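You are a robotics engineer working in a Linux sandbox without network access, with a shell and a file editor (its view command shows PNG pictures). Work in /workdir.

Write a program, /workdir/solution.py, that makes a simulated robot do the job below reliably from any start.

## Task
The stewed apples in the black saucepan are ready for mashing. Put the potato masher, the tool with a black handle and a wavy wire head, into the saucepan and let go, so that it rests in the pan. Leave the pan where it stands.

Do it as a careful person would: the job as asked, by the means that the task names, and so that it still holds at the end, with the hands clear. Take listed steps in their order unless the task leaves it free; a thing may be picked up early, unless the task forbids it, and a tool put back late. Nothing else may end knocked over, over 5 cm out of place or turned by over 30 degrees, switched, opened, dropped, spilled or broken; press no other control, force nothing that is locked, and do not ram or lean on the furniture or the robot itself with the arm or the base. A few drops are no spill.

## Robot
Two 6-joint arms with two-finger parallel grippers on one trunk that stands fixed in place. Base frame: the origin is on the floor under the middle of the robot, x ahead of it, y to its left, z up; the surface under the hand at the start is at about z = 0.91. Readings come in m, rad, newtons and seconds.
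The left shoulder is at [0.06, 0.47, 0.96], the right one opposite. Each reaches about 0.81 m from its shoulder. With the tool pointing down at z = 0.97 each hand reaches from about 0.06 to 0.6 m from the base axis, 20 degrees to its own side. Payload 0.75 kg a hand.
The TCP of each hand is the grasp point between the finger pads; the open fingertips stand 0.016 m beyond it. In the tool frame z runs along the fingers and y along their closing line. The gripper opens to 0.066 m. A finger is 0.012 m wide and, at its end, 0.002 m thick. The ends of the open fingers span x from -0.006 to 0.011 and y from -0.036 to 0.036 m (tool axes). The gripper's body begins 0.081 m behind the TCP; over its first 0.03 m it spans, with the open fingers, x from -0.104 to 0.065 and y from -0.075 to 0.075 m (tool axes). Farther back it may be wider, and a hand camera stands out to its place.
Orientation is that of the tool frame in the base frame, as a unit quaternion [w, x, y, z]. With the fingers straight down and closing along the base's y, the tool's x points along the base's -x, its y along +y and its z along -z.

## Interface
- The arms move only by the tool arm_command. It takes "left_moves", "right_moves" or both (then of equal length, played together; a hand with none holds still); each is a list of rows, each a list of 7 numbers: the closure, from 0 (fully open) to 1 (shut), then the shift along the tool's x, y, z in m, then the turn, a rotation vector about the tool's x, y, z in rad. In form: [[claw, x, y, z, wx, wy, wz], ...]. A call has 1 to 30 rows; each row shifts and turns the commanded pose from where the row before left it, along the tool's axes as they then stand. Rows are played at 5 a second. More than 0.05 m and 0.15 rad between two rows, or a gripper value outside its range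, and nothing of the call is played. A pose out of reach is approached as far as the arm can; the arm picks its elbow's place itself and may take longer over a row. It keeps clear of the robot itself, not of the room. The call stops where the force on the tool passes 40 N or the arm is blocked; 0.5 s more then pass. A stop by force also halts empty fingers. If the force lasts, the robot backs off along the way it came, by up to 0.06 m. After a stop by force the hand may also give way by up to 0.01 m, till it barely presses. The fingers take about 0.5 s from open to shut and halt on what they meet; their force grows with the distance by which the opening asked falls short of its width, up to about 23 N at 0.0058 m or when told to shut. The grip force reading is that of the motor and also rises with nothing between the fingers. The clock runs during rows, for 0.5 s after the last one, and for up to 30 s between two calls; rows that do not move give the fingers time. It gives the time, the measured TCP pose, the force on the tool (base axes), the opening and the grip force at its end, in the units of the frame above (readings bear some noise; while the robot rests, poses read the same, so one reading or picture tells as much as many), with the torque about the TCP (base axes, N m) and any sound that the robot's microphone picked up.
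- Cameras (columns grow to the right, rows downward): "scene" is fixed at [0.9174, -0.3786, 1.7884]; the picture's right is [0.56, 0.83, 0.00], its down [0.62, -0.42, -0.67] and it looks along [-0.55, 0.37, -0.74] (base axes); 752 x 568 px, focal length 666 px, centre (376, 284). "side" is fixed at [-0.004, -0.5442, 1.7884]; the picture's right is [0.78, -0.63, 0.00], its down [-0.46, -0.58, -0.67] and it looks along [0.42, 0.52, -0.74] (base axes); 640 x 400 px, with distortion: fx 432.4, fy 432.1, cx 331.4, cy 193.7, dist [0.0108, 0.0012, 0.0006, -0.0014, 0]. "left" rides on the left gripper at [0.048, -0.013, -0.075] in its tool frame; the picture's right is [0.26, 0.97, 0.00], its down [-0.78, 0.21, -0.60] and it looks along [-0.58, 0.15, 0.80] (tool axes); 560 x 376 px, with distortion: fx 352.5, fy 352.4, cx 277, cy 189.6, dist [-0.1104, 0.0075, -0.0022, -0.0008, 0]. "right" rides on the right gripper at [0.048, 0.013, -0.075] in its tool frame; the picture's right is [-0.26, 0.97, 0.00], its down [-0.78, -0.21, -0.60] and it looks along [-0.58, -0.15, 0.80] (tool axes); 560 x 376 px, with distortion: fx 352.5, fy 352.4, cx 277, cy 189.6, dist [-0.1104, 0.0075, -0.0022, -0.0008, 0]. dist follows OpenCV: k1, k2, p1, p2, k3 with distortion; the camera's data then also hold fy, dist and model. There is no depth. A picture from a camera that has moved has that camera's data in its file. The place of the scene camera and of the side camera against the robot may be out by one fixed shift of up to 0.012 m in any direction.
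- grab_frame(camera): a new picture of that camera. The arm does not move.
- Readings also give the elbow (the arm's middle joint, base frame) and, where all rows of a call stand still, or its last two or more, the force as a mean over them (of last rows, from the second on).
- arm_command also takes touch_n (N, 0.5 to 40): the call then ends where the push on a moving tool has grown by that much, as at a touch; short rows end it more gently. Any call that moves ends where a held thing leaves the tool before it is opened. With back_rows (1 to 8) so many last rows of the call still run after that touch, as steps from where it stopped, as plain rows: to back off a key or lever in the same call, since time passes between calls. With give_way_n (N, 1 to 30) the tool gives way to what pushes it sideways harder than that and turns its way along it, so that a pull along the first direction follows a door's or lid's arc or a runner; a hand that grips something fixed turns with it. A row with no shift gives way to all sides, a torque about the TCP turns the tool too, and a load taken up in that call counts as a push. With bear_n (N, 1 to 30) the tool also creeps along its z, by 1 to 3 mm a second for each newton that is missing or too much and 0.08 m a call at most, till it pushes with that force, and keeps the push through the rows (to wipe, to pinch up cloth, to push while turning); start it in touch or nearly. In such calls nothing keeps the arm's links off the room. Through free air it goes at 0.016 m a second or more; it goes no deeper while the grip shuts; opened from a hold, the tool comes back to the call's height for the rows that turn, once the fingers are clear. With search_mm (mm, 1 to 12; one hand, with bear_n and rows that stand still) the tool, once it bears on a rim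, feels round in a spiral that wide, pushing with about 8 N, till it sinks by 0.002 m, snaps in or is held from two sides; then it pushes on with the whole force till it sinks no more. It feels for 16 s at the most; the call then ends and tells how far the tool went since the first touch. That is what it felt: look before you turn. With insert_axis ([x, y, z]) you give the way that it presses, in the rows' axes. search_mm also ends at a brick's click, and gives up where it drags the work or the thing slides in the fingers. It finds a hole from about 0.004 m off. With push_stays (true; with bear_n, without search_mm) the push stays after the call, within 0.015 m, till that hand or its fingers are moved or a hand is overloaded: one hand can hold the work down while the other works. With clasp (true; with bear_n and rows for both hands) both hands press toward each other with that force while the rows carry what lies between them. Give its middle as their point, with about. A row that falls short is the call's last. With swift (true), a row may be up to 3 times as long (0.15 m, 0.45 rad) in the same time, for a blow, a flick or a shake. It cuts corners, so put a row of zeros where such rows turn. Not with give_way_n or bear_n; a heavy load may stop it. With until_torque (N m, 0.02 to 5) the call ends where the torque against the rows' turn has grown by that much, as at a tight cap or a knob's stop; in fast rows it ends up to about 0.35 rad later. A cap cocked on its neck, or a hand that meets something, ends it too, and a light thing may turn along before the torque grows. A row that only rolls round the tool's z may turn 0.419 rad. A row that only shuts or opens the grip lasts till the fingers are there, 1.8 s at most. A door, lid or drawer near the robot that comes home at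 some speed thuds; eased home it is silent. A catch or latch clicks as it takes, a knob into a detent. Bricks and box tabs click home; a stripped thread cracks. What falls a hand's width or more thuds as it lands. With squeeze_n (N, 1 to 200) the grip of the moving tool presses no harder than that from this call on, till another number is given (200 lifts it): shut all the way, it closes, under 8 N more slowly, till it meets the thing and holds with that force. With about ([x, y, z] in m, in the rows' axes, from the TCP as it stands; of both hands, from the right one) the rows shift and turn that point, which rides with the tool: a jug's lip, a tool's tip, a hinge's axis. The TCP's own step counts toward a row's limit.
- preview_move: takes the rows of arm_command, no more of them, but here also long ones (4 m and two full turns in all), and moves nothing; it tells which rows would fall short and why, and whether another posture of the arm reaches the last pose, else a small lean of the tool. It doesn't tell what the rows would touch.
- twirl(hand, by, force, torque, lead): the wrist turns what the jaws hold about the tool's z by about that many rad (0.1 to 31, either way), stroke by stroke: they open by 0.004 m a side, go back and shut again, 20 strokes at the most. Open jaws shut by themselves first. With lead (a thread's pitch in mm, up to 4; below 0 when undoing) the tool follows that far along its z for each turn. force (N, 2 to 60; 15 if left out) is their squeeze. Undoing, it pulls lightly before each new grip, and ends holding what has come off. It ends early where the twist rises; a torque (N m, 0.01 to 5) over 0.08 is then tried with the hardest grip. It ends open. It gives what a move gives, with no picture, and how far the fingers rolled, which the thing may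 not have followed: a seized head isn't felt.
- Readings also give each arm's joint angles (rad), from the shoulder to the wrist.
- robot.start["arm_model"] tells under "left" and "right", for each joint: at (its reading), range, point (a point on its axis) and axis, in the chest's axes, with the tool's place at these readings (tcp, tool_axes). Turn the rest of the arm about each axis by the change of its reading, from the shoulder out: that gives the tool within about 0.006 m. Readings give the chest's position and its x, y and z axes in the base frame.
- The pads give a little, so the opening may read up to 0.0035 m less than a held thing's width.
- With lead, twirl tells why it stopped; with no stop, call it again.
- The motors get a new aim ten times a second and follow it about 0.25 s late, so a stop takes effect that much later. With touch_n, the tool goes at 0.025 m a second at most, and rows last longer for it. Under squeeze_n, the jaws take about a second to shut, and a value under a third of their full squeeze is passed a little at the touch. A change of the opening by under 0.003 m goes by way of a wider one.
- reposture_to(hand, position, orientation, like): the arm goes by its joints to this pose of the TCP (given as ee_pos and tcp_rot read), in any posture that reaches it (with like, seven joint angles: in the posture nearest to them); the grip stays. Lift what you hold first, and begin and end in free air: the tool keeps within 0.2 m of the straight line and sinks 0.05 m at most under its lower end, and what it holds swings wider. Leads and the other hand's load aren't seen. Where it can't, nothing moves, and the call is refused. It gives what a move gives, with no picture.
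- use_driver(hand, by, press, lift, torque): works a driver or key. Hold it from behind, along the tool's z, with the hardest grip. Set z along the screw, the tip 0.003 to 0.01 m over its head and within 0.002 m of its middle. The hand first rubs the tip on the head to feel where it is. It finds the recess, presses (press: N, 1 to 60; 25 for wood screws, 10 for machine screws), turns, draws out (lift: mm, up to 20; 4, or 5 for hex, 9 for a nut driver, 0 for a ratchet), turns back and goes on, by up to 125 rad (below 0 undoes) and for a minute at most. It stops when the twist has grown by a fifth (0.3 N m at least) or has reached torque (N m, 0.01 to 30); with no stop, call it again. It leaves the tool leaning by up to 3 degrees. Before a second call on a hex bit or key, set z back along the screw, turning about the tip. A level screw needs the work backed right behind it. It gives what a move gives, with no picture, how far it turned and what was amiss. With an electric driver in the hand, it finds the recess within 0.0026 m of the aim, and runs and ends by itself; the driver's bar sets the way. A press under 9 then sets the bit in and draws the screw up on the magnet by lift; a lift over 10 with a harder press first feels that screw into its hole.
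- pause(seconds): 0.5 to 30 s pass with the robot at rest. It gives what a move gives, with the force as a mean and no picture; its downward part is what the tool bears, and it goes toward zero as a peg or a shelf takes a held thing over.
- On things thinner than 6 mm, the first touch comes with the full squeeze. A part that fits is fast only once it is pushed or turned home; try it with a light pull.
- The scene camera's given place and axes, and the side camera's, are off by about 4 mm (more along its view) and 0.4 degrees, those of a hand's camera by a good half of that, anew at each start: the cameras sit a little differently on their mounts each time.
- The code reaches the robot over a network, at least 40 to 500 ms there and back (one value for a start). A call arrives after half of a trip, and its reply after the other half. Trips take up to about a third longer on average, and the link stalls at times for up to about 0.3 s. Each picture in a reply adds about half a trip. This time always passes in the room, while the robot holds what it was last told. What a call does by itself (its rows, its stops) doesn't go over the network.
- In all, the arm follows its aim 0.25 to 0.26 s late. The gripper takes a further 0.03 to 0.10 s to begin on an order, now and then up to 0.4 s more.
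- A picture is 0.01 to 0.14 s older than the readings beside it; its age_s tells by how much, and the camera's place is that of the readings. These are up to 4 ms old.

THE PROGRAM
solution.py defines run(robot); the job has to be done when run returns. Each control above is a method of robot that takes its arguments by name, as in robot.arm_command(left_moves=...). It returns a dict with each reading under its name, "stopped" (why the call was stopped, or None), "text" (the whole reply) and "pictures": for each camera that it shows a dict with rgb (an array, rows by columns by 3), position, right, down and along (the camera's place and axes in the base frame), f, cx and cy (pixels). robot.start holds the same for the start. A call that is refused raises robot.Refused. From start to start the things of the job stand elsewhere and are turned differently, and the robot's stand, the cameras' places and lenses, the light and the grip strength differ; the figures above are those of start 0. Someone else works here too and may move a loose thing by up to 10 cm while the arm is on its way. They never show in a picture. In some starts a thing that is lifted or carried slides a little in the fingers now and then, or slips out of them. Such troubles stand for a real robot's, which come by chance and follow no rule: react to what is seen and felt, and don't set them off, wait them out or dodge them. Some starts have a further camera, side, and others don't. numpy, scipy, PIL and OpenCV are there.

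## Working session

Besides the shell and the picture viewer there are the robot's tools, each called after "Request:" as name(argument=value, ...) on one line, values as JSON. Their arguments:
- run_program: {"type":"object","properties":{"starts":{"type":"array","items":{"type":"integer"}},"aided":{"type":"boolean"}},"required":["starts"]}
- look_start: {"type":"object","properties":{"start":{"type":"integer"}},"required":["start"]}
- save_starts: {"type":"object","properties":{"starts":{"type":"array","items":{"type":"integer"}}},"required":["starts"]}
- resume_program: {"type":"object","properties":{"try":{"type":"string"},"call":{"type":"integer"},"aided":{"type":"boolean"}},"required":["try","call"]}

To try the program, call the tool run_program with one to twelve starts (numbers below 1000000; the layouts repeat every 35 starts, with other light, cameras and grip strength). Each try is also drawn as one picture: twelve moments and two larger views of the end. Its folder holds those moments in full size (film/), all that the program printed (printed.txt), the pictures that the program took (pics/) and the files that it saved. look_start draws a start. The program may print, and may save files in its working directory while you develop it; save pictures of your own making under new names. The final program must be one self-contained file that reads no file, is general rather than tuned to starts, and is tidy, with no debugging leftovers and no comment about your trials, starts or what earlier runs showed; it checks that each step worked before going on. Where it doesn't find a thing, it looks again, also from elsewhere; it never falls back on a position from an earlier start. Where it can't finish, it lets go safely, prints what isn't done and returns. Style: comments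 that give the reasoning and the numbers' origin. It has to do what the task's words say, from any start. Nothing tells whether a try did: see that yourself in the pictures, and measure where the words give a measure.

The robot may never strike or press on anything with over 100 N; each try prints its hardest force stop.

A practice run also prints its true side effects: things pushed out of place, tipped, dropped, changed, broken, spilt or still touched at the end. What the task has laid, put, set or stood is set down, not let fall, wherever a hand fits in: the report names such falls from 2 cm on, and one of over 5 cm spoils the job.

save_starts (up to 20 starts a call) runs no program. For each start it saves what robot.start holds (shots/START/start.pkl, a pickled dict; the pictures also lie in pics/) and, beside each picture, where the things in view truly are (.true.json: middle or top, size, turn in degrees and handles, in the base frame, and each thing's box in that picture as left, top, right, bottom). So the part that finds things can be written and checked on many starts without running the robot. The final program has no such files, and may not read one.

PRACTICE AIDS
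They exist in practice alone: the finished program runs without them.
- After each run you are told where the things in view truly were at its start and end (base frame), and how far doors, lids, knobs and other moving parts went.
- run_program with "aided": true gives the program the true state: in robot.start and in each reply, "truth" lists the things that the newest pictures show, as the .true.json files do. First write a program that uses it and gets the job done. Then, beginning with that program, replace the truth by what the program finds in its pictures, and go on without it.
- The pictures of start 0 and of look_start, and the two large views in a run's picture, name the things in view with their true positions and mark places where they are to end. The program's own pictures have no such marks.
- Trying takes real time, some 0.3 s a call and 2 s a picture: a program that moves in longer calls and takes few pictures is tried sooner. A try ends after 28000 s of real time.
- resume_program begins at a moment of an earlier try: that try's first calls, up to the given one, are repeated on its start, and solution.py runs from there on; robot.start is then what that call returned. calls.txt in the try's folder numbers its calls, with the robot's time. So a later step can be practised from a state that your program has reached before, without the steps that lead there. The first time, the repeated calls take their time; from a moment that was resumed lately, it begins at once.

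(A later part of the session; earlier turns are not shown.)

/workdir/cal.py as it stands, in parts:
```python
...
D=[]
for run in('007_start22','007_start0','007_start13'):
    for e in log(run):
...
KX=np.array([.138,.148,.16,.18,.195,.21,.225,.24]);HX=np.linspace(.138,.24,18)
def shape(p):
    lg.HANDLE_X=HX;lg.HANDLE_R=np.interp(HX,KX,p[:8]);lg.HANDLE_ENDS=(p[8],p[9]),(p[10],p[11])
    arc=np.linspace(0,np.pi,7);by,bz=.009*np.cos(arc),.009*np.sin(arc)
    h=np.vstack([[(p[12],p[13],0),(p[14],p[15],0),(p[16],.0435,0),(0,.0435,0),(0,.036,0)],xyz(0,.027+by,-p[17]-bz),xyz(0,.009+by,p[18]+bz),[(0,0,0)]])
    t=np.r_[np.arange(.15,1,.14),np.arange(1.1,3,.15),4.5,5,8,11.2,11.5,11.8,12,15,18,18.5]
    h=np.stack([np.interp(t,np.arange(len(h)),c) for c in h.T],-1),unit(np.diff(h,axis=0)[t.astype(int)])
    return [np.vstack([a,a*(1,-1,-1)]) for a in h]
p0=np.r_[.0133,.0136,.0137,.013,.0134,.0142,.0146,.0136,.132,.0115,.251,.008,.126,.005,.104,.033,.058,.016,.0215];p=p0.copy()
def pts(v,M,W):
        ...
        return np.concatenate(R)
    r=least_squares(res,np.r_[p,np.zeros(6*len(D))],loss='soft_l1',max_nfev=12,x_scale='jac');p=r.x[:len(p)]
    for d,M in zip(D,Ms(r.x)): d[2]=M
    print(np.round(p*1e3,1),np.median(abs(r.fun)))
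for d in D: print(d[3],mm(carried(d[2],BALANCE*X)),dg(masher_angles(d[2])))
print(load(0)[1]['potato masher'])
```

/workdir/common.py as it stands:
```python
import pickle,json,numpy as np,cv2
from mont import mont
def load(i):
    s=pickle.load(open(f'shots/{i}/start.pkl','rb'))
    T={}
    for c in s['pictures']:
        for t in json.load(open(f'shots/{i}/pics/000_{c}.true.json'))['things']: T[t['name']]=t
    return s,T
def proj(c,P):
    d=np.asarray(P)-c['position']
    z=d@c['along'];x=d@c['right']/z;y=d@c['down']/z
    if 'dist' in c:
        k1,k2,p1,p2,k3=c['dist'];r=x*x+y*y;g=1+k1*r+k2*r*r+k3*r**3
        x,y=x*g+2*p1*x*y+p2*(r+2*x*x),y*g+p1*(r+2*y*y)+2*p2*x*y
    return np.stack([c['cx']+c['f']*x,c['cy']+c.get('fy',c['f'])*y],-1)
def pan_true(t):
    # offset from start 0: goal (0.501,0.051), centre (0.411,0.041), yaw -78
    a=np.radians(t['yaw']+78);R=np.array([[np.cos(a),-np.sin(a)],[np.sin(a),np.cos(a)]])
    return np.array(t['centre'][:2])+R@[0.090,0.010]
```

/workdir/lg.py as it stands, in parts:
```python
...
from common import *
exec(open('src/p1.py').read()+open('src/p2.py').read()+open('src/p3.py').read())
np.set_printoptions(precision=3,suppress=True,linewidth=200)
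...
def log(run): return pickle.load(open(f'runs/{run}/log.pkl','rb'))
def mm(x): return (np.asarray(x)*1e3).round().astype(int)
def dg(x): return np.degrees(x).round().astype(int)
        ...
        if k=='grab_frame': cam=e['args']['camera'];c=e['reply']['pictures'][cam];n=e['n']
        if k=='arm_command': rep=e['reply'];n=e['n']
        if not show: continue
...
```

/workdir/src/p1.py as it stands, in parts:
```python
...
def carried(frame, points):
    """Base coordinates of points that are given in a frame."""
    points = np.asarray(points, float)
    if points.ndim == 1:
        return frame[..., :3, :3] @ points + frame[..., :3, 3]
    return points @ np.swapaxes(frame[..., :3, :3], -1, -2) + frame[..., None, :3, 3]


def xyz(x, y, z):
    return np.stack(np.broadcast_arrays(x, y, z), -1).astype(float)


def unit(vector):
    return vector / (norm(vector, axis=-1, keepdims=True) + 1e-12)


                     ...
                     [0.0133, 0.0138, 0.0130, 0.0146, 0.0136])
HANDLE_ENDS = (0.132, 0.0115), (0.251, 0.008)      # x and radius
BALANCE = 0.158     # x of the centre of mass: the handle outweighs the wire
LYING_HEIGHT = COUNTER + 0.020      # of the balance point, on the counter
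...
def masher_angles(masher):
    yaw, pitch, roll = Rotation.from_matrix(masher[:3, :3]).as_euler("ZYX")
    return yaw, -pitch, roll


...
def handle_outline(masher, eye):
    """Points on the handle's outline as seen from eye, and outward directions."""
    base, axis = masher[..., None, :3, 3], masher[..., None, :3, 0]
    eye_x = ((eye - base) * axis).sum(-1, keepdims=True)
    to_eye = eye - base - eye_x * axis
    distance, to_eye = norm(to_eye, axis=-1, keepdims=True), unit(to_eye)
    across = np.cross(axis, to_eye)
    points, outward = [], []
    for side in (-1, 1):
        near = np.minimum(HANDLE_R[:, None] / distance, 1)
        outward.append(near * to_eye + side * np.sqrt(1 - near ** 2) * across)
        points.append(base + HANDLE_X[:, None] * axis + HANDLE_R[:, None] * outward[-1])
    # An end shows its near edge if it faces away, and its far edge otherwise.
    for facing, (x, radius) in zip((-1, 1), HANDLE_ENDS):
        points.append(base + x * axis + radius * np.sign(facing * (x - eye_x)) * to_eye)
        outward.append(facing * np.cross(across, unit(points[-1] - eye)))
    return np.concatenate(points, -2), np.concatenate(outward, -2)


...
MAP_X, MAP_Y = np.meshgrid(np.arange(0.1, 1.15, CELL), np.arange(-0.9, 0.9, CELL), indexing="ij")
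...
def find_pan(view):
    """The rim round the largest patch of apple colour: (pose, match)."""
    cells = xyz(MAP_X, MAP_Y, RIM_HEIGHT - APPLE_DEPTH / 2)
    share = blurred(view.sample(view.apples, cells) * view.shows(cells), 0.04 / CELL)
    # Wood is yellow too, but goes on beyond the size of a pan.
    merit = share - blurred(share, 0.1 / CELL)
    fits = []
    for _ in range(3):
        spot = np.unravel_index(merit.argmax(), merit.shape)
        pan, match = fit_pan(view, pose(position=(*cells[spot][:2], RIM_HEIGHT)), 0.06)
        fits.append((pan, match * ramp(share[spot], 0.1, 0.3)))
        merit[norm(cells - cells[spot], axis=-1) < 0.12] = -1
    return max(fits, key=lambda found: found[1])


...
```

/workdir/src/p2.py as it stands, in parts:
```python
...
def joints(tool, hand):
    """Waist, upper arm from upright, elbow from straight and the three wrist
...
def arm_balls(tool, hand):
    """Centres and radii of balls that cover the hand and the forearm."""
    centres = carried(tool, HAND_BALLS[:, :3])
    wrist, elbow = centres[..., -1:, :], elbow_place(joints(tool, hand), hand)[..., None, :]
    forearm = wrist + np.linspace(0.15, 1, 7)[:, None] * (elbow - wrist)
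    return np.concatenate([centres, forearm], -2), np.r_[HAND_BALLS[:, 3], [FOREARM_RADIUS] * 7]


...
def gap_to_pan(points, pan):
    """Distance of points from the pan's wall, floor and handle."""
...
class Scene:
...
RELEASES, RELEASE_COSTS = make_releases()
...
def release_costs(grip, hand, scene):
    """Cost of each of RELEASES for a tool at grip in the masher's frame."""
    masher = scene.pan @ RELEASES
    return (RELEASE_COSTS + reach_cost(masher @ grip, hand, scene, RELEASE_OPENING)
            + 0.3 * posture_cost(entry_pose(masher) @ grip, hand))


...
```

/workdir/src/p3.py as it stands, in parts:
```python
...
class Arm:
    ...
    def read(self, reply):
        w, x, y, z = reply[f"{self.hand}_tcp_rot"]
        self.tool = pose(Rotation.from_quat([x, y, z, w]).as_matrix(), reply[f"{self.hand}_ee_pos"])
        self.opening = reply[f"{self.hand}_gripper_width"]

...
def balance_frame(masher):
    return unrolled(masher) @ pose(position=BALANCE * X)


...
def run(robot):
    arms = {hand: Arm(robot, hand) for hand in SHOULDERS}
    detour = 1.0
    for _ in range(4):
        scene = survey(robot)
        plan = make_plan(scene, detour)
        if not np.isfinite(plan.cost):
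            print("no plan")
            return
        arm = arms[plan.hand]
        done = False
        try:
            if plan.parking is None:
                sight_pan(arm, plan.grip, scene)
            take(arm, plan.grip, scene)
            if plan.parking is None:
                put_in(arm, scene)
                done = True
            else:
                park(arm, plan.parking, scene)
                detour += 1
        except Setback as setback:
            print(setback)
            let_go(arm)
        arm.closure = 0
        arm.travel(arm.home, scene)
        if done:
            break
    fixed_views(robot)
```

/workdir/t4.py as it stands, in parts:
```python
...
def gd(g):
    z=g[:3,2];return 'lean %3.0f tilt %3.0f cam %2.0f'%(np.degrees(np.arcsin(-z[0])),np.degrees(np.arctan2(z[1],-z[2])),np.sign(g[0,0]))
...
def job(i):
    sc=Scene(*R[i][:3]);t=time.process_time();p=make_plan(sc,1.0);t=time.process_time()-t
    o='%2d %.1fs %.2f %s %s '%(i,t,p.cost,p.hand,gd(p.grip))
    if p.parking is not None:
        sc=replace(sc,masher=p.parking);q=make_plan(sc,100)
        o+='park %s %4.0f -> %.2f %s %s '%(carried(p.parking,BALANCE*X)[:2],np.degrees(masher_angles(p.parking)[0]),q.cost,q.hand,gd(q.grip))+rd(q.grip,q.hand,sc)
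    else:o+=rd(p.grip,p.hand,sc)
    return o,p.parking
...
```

```bash
cd /workdir; python lg.py -p -f 008_start12:put_in,sight_pan 008_start10:put_in,sight_pan | cut -c1-150; python lg.py -i 008_start12 008_start10 008_start3:take,park >/dev/null
```

```text
== 008_start12
4 sight_pan/travel r [ 445   26 1103] err [-1  0 -3] [-1  0  0] lag [-3 -4 -5  9 -4 -2] F [ -7. -11.  -0.] w 66 
    5 sight_pan match 0.00 [ 434   25 1032] d [8 1 2] [71  0 -2]
16 put_in/travel r [ 391  103 1167] err [ 1  0 -2] [-1  0  0] lag [  3 -46   1   9   3  10] F [11. 18. -3.] w 27 
    17 put_in/sight_held/fit_masher match 0.32 [ 396  110 1164] d [0 0 0] [102  31 -75]
20 put_in r [ 402  123 1069] err [ 2 -8 33] [4 1 0] lag [ 10  15   3  -2 -11 -26] F [ -8. -15.  18.] w 27 
    21 put_in/sight_held/fit_masher match 0.42 [ 411  124 1100] d [ 3  1 -1] [ 97  30 -69]
22 put_in/settle r [ 405   91 1042] err [ 6  3 45] [ 5  1 -1] lag [ -1  15   3   0 -11 -26] F [-1. -4. -1.] w 27 stopped in row 11 (right hand): the f
24 put_in/let_go r [ 390   49 1079] err [ 1 -3 24] [ 2 -1 -1] lag [  0 -14  16 -19   1   3] F [13. 19.  2.] w 40 
25 put_in r [ 383   35 1153] err [-1  2 -7] [-2 -1  0] lag [  0 -20  -7  -1   5  -1] F [ 1.  0. -9.] w 66 
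== 008_start10
20 sight_pan/travel r [ 414   30 1123] err [-3 -1  5] [0 0 0] lag [-3  9 -4  6 -7  5] F [ -7. -19.  -7.] w 66 
    21 sight_pan match 0.25 [ 391   95 1035] d [-5  0  5] [75 -1  1]
33 put_in/travel r [ 363  181 1164] err [ -1 -71  65] [ 5 -1 -1] lag [ 17  15  30 -24  -4  31] F [-1. -3.  2.] w 26 
    34 put_in/sight_held/fit_masher match 0.35 [ 361  108 1230] d [ 3 -1  0] [ 93  40 -61]
37 put_in r [ 372  200 1065] err [-12 -51  60] [ 5 -1  1] lag [ 15  15 -70  11 -19 -55] F [ 0. -3.  2.] w 26 
    38 put_in/sight_held/fit_masher match 0.49 [ 358  150 1128] d [-1  3  2] [ 92  33 -47]
39 put_in/settle r [ 379  167 1038] err [-18 -31 136] [ 9  9 -1] lag [-37  15 -70 -70 -50  51] F [ 2. 12.  6.] w 26 
40 put_in/settle r [ 379  167 1038] err [ 13 -56 159] [13  1 -3] lag [-13  15 -70 -70 -70  44] F [1. 4. 2.] w 26 
42 put_in/settle r [ 379  167 1038] err [  6 -54 160] [13  2 -3] lag [  7  15 -70 -70 -54  49] F [3. 8. 5.] w 26 
44 put_in/let_go r [ 344  110 1168] err [29  6 46] [ 1 -3  2] lag [  7 -59  30 -70 -70  49] F [0. 4. 2.] w 40 stopped in row 6 (right hand): the force
45 put_in r [ 363   97 1264] err [-20 -12  55] [ 3 -6  2] lag [  2 -29   7   5   6  -9] F [ 1. -1. -6.] w 66 
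```

View /workdir/v/z.png

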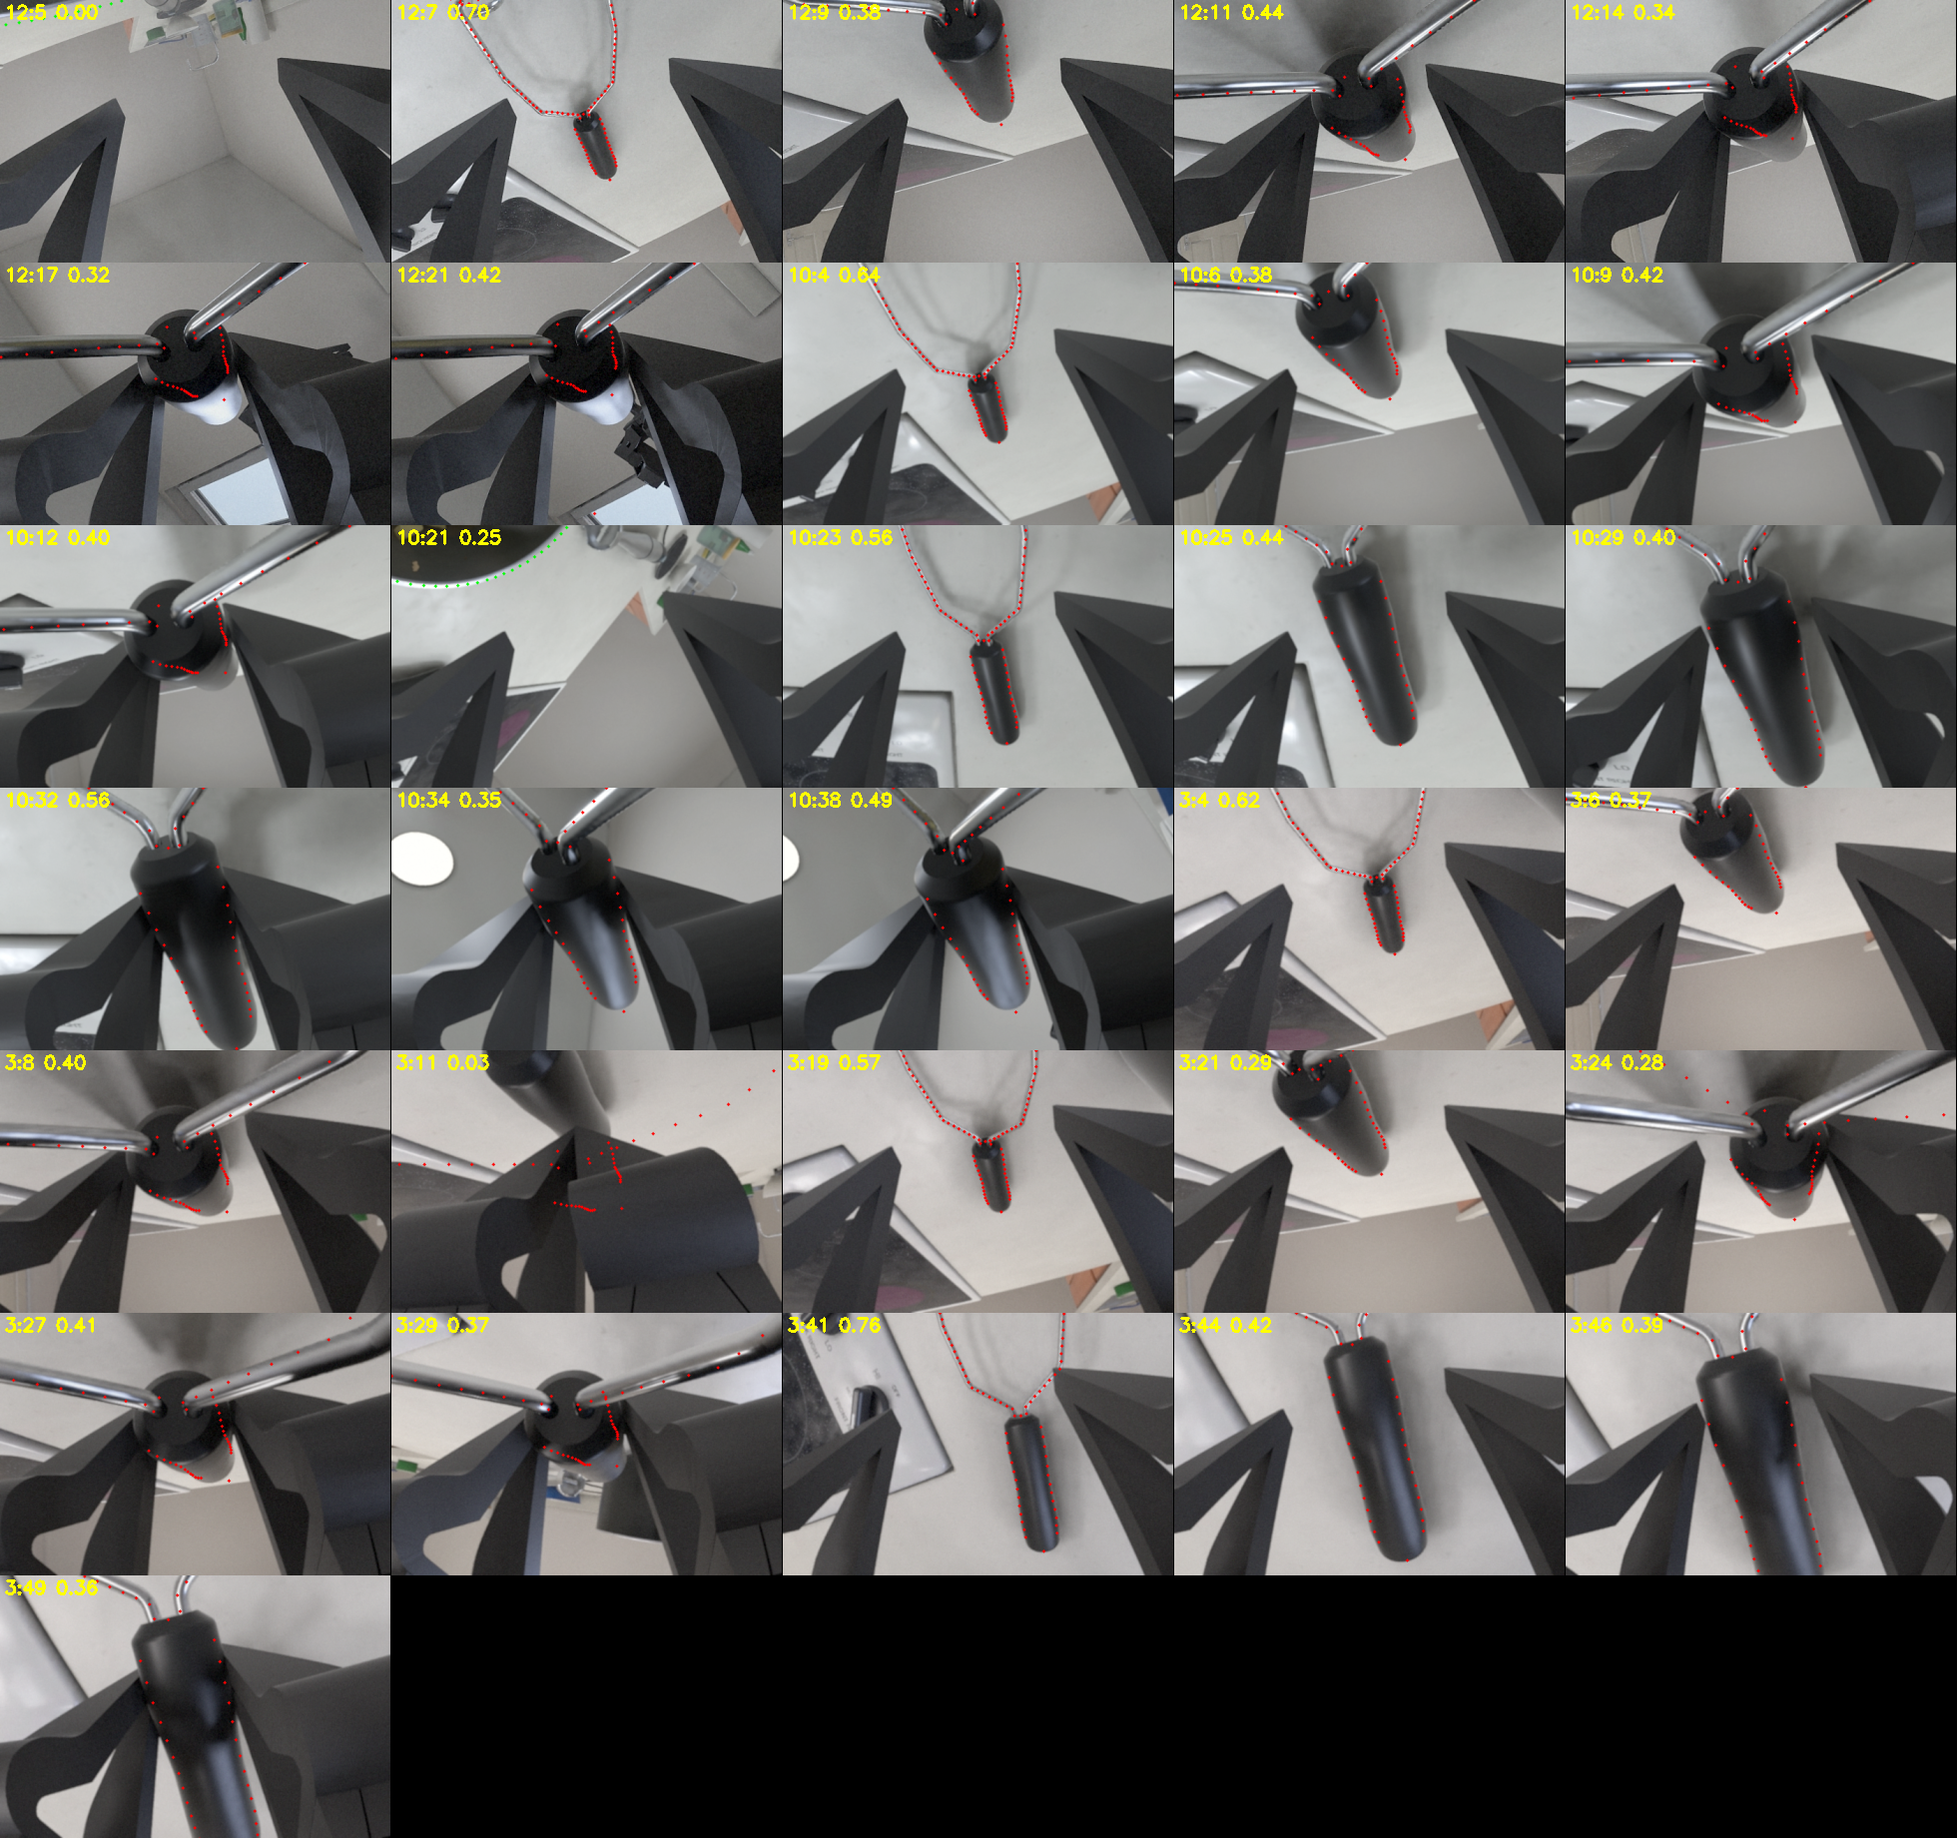

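```bash
cd /workdir; python - <<'EOF'
from lg import *
from t4 import gd
for run in('008_start12','008_start10'):
    for e in log(run):
        if e['kind']=='make_plan':
            s=e['args'][0];p=e['out'];sc=Scene(s['masher'],s['pan'],np.ones(MAP_X.shape))
            c=release_costs(p['grip'],p['hand'],sc);i=c.argmin();T=sc.pan@RELEASES[i]@p['grip']
            print(p['cost'],p['hand'],gd(p['grip']),p['parking'] is None,i,c[i],np.isfinite(c).sum(),sc.pan[:3,3],dg(masher_angles(sc.pan)),joints(T,p['hand']))
            ce,r=arm_balls(T,p['hand']);print(mm(gap_to_pan(ce,sc.pan)-r))
        if e['kind']=='arm_command' and run=='008_start10' and e['n'] in(31,33,37,39,40): print(e['n'],e['reply']['right_joint angles'],e['reply']['text'][:200].replace('\n',' '))
        if e['kind']=='follow' and run=='008_start10' and 'put_in' in e['where']: print('  want',joints(e['args'][1][-1],'right'))
EOF
```

```text
0.6056014669076474 right lean -42 tilt   0 cam -1 True 1708 0.6056014669076474 61 [0.43 0.02 1.03] [70  0  0] [ 1.05  0.84  0.93 -1.26  0.68  1.46]
[ 54  75  96  75  54  24  52  69  52  24 126  47  47  28  34  66  95 130 167 206 245 286]
2.114081285219214 right lean -42 tilt   0 cam -1 False 1775 2.755836950741557 1 [0.4  0.09 1.03] [74  0  0] [ 1.09  0.9   0.84 -1.29  0.37  1.52]
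[ 43  64  86  86  71  14  42  62  55  36 113  41  43  21  33  72 107 145 185 225 266 308]
1.9156662775938043 right lean  -2 tilt   0 cam -1 True 1365 1.6410225566993815 33 [0.4  0.09 1.03] [75  0  0] [ 1.07  0.85  0.68 -0.62  0.96  1.69]
[ 40  50  71  96 123  14  31  59  89 119  93  28  50  60 101 125 147 176 208 244 281 319]
31 [0.534, 0.766, 0.0, 0.77, 0.002, 1.63, 0.318] clock: 54.4 left_ee_pos: [0.3001, 0.4709, 1.1583] left_tcp_rot: [-0.005, -0.001, 1.0, 0.001] left_ft_force: [-1.3, -0.1, 0.1] left_torque: [-0.03, -0.03, 0.02] left_gripper_width: 0.0659 left_grip_for
33 [1.37, 1.021, 0.0, 0.209, -1.787, 1.178, 0.414] clock: 60.6 left_ee_pos: [0.3001, 0.4709, 1.1582] left_tcp_rot: [-0.005, -0.001, 1.0, 0.001] left_ft_force: [0.1, -0.9, -0.2] left_torque: [0.01, -0.04, -0.04] left_gripper_width: 0.0659 left_grip_for
  want [ 1.39  1.34  0.   -1.81  1.18  0.44]
37 [1.384, 1.25, 0.0, 0.066, -1.749, 1.155, 0.374] clock: 64.4 left_ee_pos: [0.3001, 0.4709, 1.1582] left_tcp_rot: [-0.005, -0.001, 1.0, 0.001] left_ft_force: [-0.2, -0.3, -0.6] left_torque: [0.02, 0.01, -0.04] left_gripper_width: 0.0659 left_grip_for
  want [ 1.38  1.48  0.   -1.77  1.18  0.44]
39 [1.356, 1.251, 0.0, 0.031, -1.967, 1.112, 0.464] clock: 68.6 left_ee_pos: [0.3001, 0.4709, 1.1582] left_tcp_rot: [-0.005, -0.001, 1.0, 0.001] left_ft_force: [0.0, 0.5, -0.3] left_torque: [-0.02, -0.02, 0.02] left_gripper_width: 0.0659 left_grip_forc
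  want [ 1.3   1.63  0.   -2.27  1.15  0.74]
40 [1.279, 1.255, 0.0, 0.026, -2.119, 1.1, 0.592] clock: 74.3 left_ee_pos: [0.3001, 0.4709, 1.1582] left_tcp_rot: [-0.005, -0.001, 1.0, 0.001] left_ft_force: [-0.8, -0.2, 0.5] left_torque: [0.0, -0.02, -0.01] left_gripper_width: 0.0659 left_grip_forc
  want [ 1.3   1.63  0.   -2.27  1.15  0.74]
  want [ 1.3   1.63  0.   -2.27  1.15  0.74]
  want [ 1.36  1.15  0.52 -2.22  1.38  0.88]
  want [ 1.31  1.19  0.17 -2.24  1.19  0.77]
```

```bash
cd /workdir; cat > gr.py <<'EOF'
# grips: opening/force over each hold, in-hand fits, truth
from lg import *
import glob
for a in sys.argv[1:]:
  for d in sorted(glob.glob(f'runs/{a}*/log.pkl')):
    run=d.split('/')[1];line='';tr=None
    for e in log(run):
        k=e['kind']
        if k=='make_plan':
            if line:print(line)
            p=e['out'];h=p['hand'];z=p['grip'][:3,2];line='%s %s %3.0f %3.0f %2.0f:'%(run[9:],h[0],np.degrees(np.arcsin(-z[0])),np.degrees(np.arctan2(z[1],-z[2])),np.sign(p['grip'][0,0]));pf=None
        if k=='follow':A=e['after']
        if k=='fit' and 'sight_masher' in e['where']: pf=carried(inv(balance_frame(e['out'][0])),A['tool'][:3,3]);line+=' z%d'%(mm(carried(e['out'][0],BALANCE*X)[2])-900)
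        if k=='arm_command' and list(e['args'].values())[0][0][0]==1:
            r=e['reply']
            if pf is not None: line+=' tcp%s F%.0f'%(mm(pf),r[h+'_grip_force']);pf=None
            line+=' %.1f%s'%(r[h+'_gripper_width']*1e3,'!' if r['stopped'] else '')
    print(line)
EOF
python gr.py 007_start0 007_start22 008
```

```text
0 r  22  -0  1: z31 z33 z33 tcp[ 0 -1  0] F23 26.7 0.0 0.0!
0 r  22  -0  1: z31 z33 z33 tcp[0 1 1] F23 26.9 26.9 24.8 24.8 23.5 23.5 23.5 23.5
22 r  30  -0  1: z30 z33 z34 tcp[-1 -1  1] F34 26.8 26.8 26.8 26.8 26.8
22 l  30  -0  1: z37 z37 z38 tcp[-2 -2  2] F33 26.8 26.8 26.6 26.6 26.6 26.6
10 r -42   0 -1: z32 z32 z33 tcp[ 1  0 -1] F33 27.4 27.4 0.0!
10 r  -2   0 -1: z32 z32 z33 tcp[ 0  0 -4] F33 24.4 24.4 25.5 25.9 25.5 25.5 25.5 25.5
11 r -42   0 -1: z27 z28 z26 tcp[-3  4  2] F27 27.4 27.4 27.4 27.4 27.4 27.4
11 l  30  -0  1: z26 z28 z30 tcp[-3 -2 -2] F27 26.3 27.4 27.4 27.4 27.4
12 r -42   0 -1: z33 z34 z32 tcp[-4 -2  2] F34 27.2 27.2 27.2 27.2 27.2 27.2!
13 r  14   0 -1: z29 z26 z27 tcp[ 0 -2  2] F33 24.0 25.3 25.3 25.3 25.2 25.2 25.0
19 r  14   0 -1: z33 z34 z33 tcp[-1  1  0] F33 26.4 0.0!
19 r  22   0 -1: z32 z33 z31 tcp[0 3 1] F33 26.4 26.4 26.4 26.4 26.4 26.4 26.4
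2 r  30  -0  1: z29 z30 z31 tcp[ 0  1 -2] F33 24.8 24.8 24.8 24.8 24.8 24.8 24.8
26 r -26  -0  1: z28 z26 z26 tcp[-2  2 -1] F33 25.8 25.8 25.8 25.8 25.8
26 l  30  -0  1: z28 z33 z33 tcp[-1  2  0] F33 26.3 26.3 23.8 23.8 23.8 23.8 23.8
3 r -42   0 -1: z30 z27 z28 tcp[-2  1 -1] F20 26.8 0.0 0.0!
3 r -42   0 -1: z29 z30 z29 tcp[ 3 -8  0] F20 26.0 26.0 26.0 26.0 26.0
3 r  14   0 -1: z28 z27 z30 tcp[ 1  1 -5] F20 24.2 24.2 23.2 23.2 23.2 23.2
```

```bash
cd /workdir; python - <<'EOF'
s=open('src/p1.py').read()
i=s.index("    # An end shows its near edge");j=s.index("    return np.concatenate(points, -2), np.concatenate(outward")
s=s[:i]+'''    fan = radians(np.arange(15, 166, 30))[:, None]
    for facing, (x, ring, rounding) in zip((-1, 1), HANDLE_ENDS):
        centre = base + x * axis
        ahead = facing * np.cross(across, unit(centre - eye))
        outward.append(np.cos(fan) * across + np.sin(fan) * ahead)
        radial = unit(np.cross(axis, np.cross(outward[-1], axis)))
        points.append(centre + ring * radial + rounding * outward[-1])
'''+s[j:]
s=s.replace("HANDLE_ENDS = (0.132, 0.0115), (0.251, 0.008)      # x and radius\n","# Each end is a rounded ring: its x, its radius and that of the rounding.\nHANDLE_ENDS = (0.138, 0.009, 0.005), (0.243, 0.004, 0.010)\n")
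open('src/p1.py','w').write(s)
s=open('cal.py').read()
s=s.replace("('007_start22','007_start0','007_start13')","('008_start2','008_start26','008_start13','008_start19','008_start11','008_start12')")
s=s.replace("lg.HANDLE_X=HX;lg.HANDLE_R=np.interp(HX,KX,p[:8]);lg.HANDLE_ENDS=(p[8],p[9]),(p[10],p[11])","lg.HANDLE_X=np.linspace(p[8]+.003,.24,18);lg.HANDLE_R=np.interp(HX,KX,p[:8]);lg.HANDLE_ENDS=(p[8],p[9],.005),(.253-p[10],p[11],p[10])")
s=s.replace(".132,.0115,.251,.008,.126,.005,.104,.033,.058,.016,.0215]",".138,.009,.01,.004,.126,.005,.104,.033,.058,.016,.0215,.009,.0435,.0435]")
s=s.replace("by,bz=.009*np.cos(arc),.009*np.sin(arc)","w=p[19];by,bz=w*np.cos(arc),w*np.sin(arc)").replace("(p[16],.0435,0),(0,.0435,0),(0,.036,0)],xyz(0,.027+by,-p[17]-bz),xyz(0,.009+by","(p[16],p[20],0),(0,p[21],0),(0,4*w,0)],xyz(0,3*w+by,-p[17]-bz),xyz(0,w+by")
s=s.replace("r=least_squares(res,","from scipy.sparse import lil_matrix\n    n=len(p)+6*len(D);S=np.zeros((n+sum(o[1].sum() for o in obs),n),bool);S[:n]=np.eye(n);S[n:,:len(p)]=1;a=n\n    for k,o in enumerate(obs): S[a:a+o[1].sum(),len(p)+6*k:len(p)+6*k+6]=1;a+=o[1].sum()\n    from scipy.optimize._numdiff import approx_derivative\n    r=least_squares(res,jac=lambda x:approx_derivative(res,x,sparsity=S,method='2-point').toarray(),x0=").replace("max_nfev=12","max_nfev=40").replace("range(3)","range(4)")
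s=s.replace("for d in D: print(d[3],mm(carried(d[2],BALANCE*X)),dg(masher_angles(d[2])))\nprint(load(0)[1]['potato masher'])","for k,d in enumerate(D): print(d[3],mm(carried(d[2],BALANCE*X)),dg(masher_angles(d[2])),end=' |' if k%3<2 else '\\n')")
open('cal.py','w').write(s)
EOF
export OMP_NUM_THREADS=1 OPENBLAS_NUM_THREADS=1; time python cal.py; python lg.py -i 008_start{2,3,11,13,19,26}:sight_pan >/dev/null
```

```text
[ 13.5  14.   14.2  13.5  13.9  14.9  15.5  14.5 140.5   8.4  12.4   1.5 127.6   5.  105.1  33.1  58.1  17.3  20.8   8.6  43.2  43.1] 0.21331497453236214
[ 13.7  14.2  14.4  13.7  14.   15.   15.8  15.  140.4   8.5  12.1   2.7 126.7   6.  104.7  33.5  57.5  18.1  21.1   8.6  43.6  43.5] 0.19766044992313353
[ 13.7  14.2  14.4  13.7  14.   15.   15.7  15.1 140.2   8.5  11.8   3.  126.7   5.8 104.6  33.5  57.4  18.1  21.    8.6  43.6  43.6] 0.18589113097563748
[ 13.6  14.2  14.4  13.7  14.   15.   15.7  15.1 140.2   8.5  12.1   2.7 126.9   5.6 104.6  33.4  57.6  18.3  20.9   8.6  43.5  43.6] 0.18598870765429917
2:6 [ 565 -182  924] [154  -2   1] |2:8 [ 568 -180  929] [153  -2   1] |2:11 [ 568 -180  929] [153  -3   2]
26:4 [ 358 -147  925] [-121   -6    3] |26:6 [ 354 -149  924] [-120   -6    3] |26:9 [ 352 -149  924] [-120   -6    2]
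26:25 [ 359 -104  928] [107  -3   1] |26:28 [ 358 -104  932] [106  -3   1] |26:31 [ 358 -103  932] [107  -3   1]
13:7 [ 347 -204  930] [168  -5  -3] |13:10 [ 344 -208  929] [168  -5  -5] |13:14 [ 343 -209  929] [168  -3  -2]
19:6 [ 423 -261  930] [-179   -4    7] |19:9 [ 422 -257  931] [-179   -3    4] |19:11 [ 422 -255  932] [-178   -4    2]
19:23 [ 429 -260  931] [-178   -4    4] |19:25 [ 426 -255  931] [-177   -3    4] |19:27 [ 426 -254  932] [-177   -3    7]
11:4 [553 -76 922] [37 -6 -2] |11:6 [543 -60 925] [38 -5 -7] |11:9 [553 -58 924] [39 -6  6]
11:26 [406 -37 924] [133  -1   3] |11:29 [417 -33 927] [135   0   2] |11:32 [417 -34 929] [135   0   2]
12:7 [ 623 -223  929] [-9 -4 -3] |12:9 [ 621 -219  931] [-10  -3  -4] |12:11 [ 621 -217  933] [-10  -3  -3]
real	0m16.648s
user	0m16.335s
sys	0m0.304s
```

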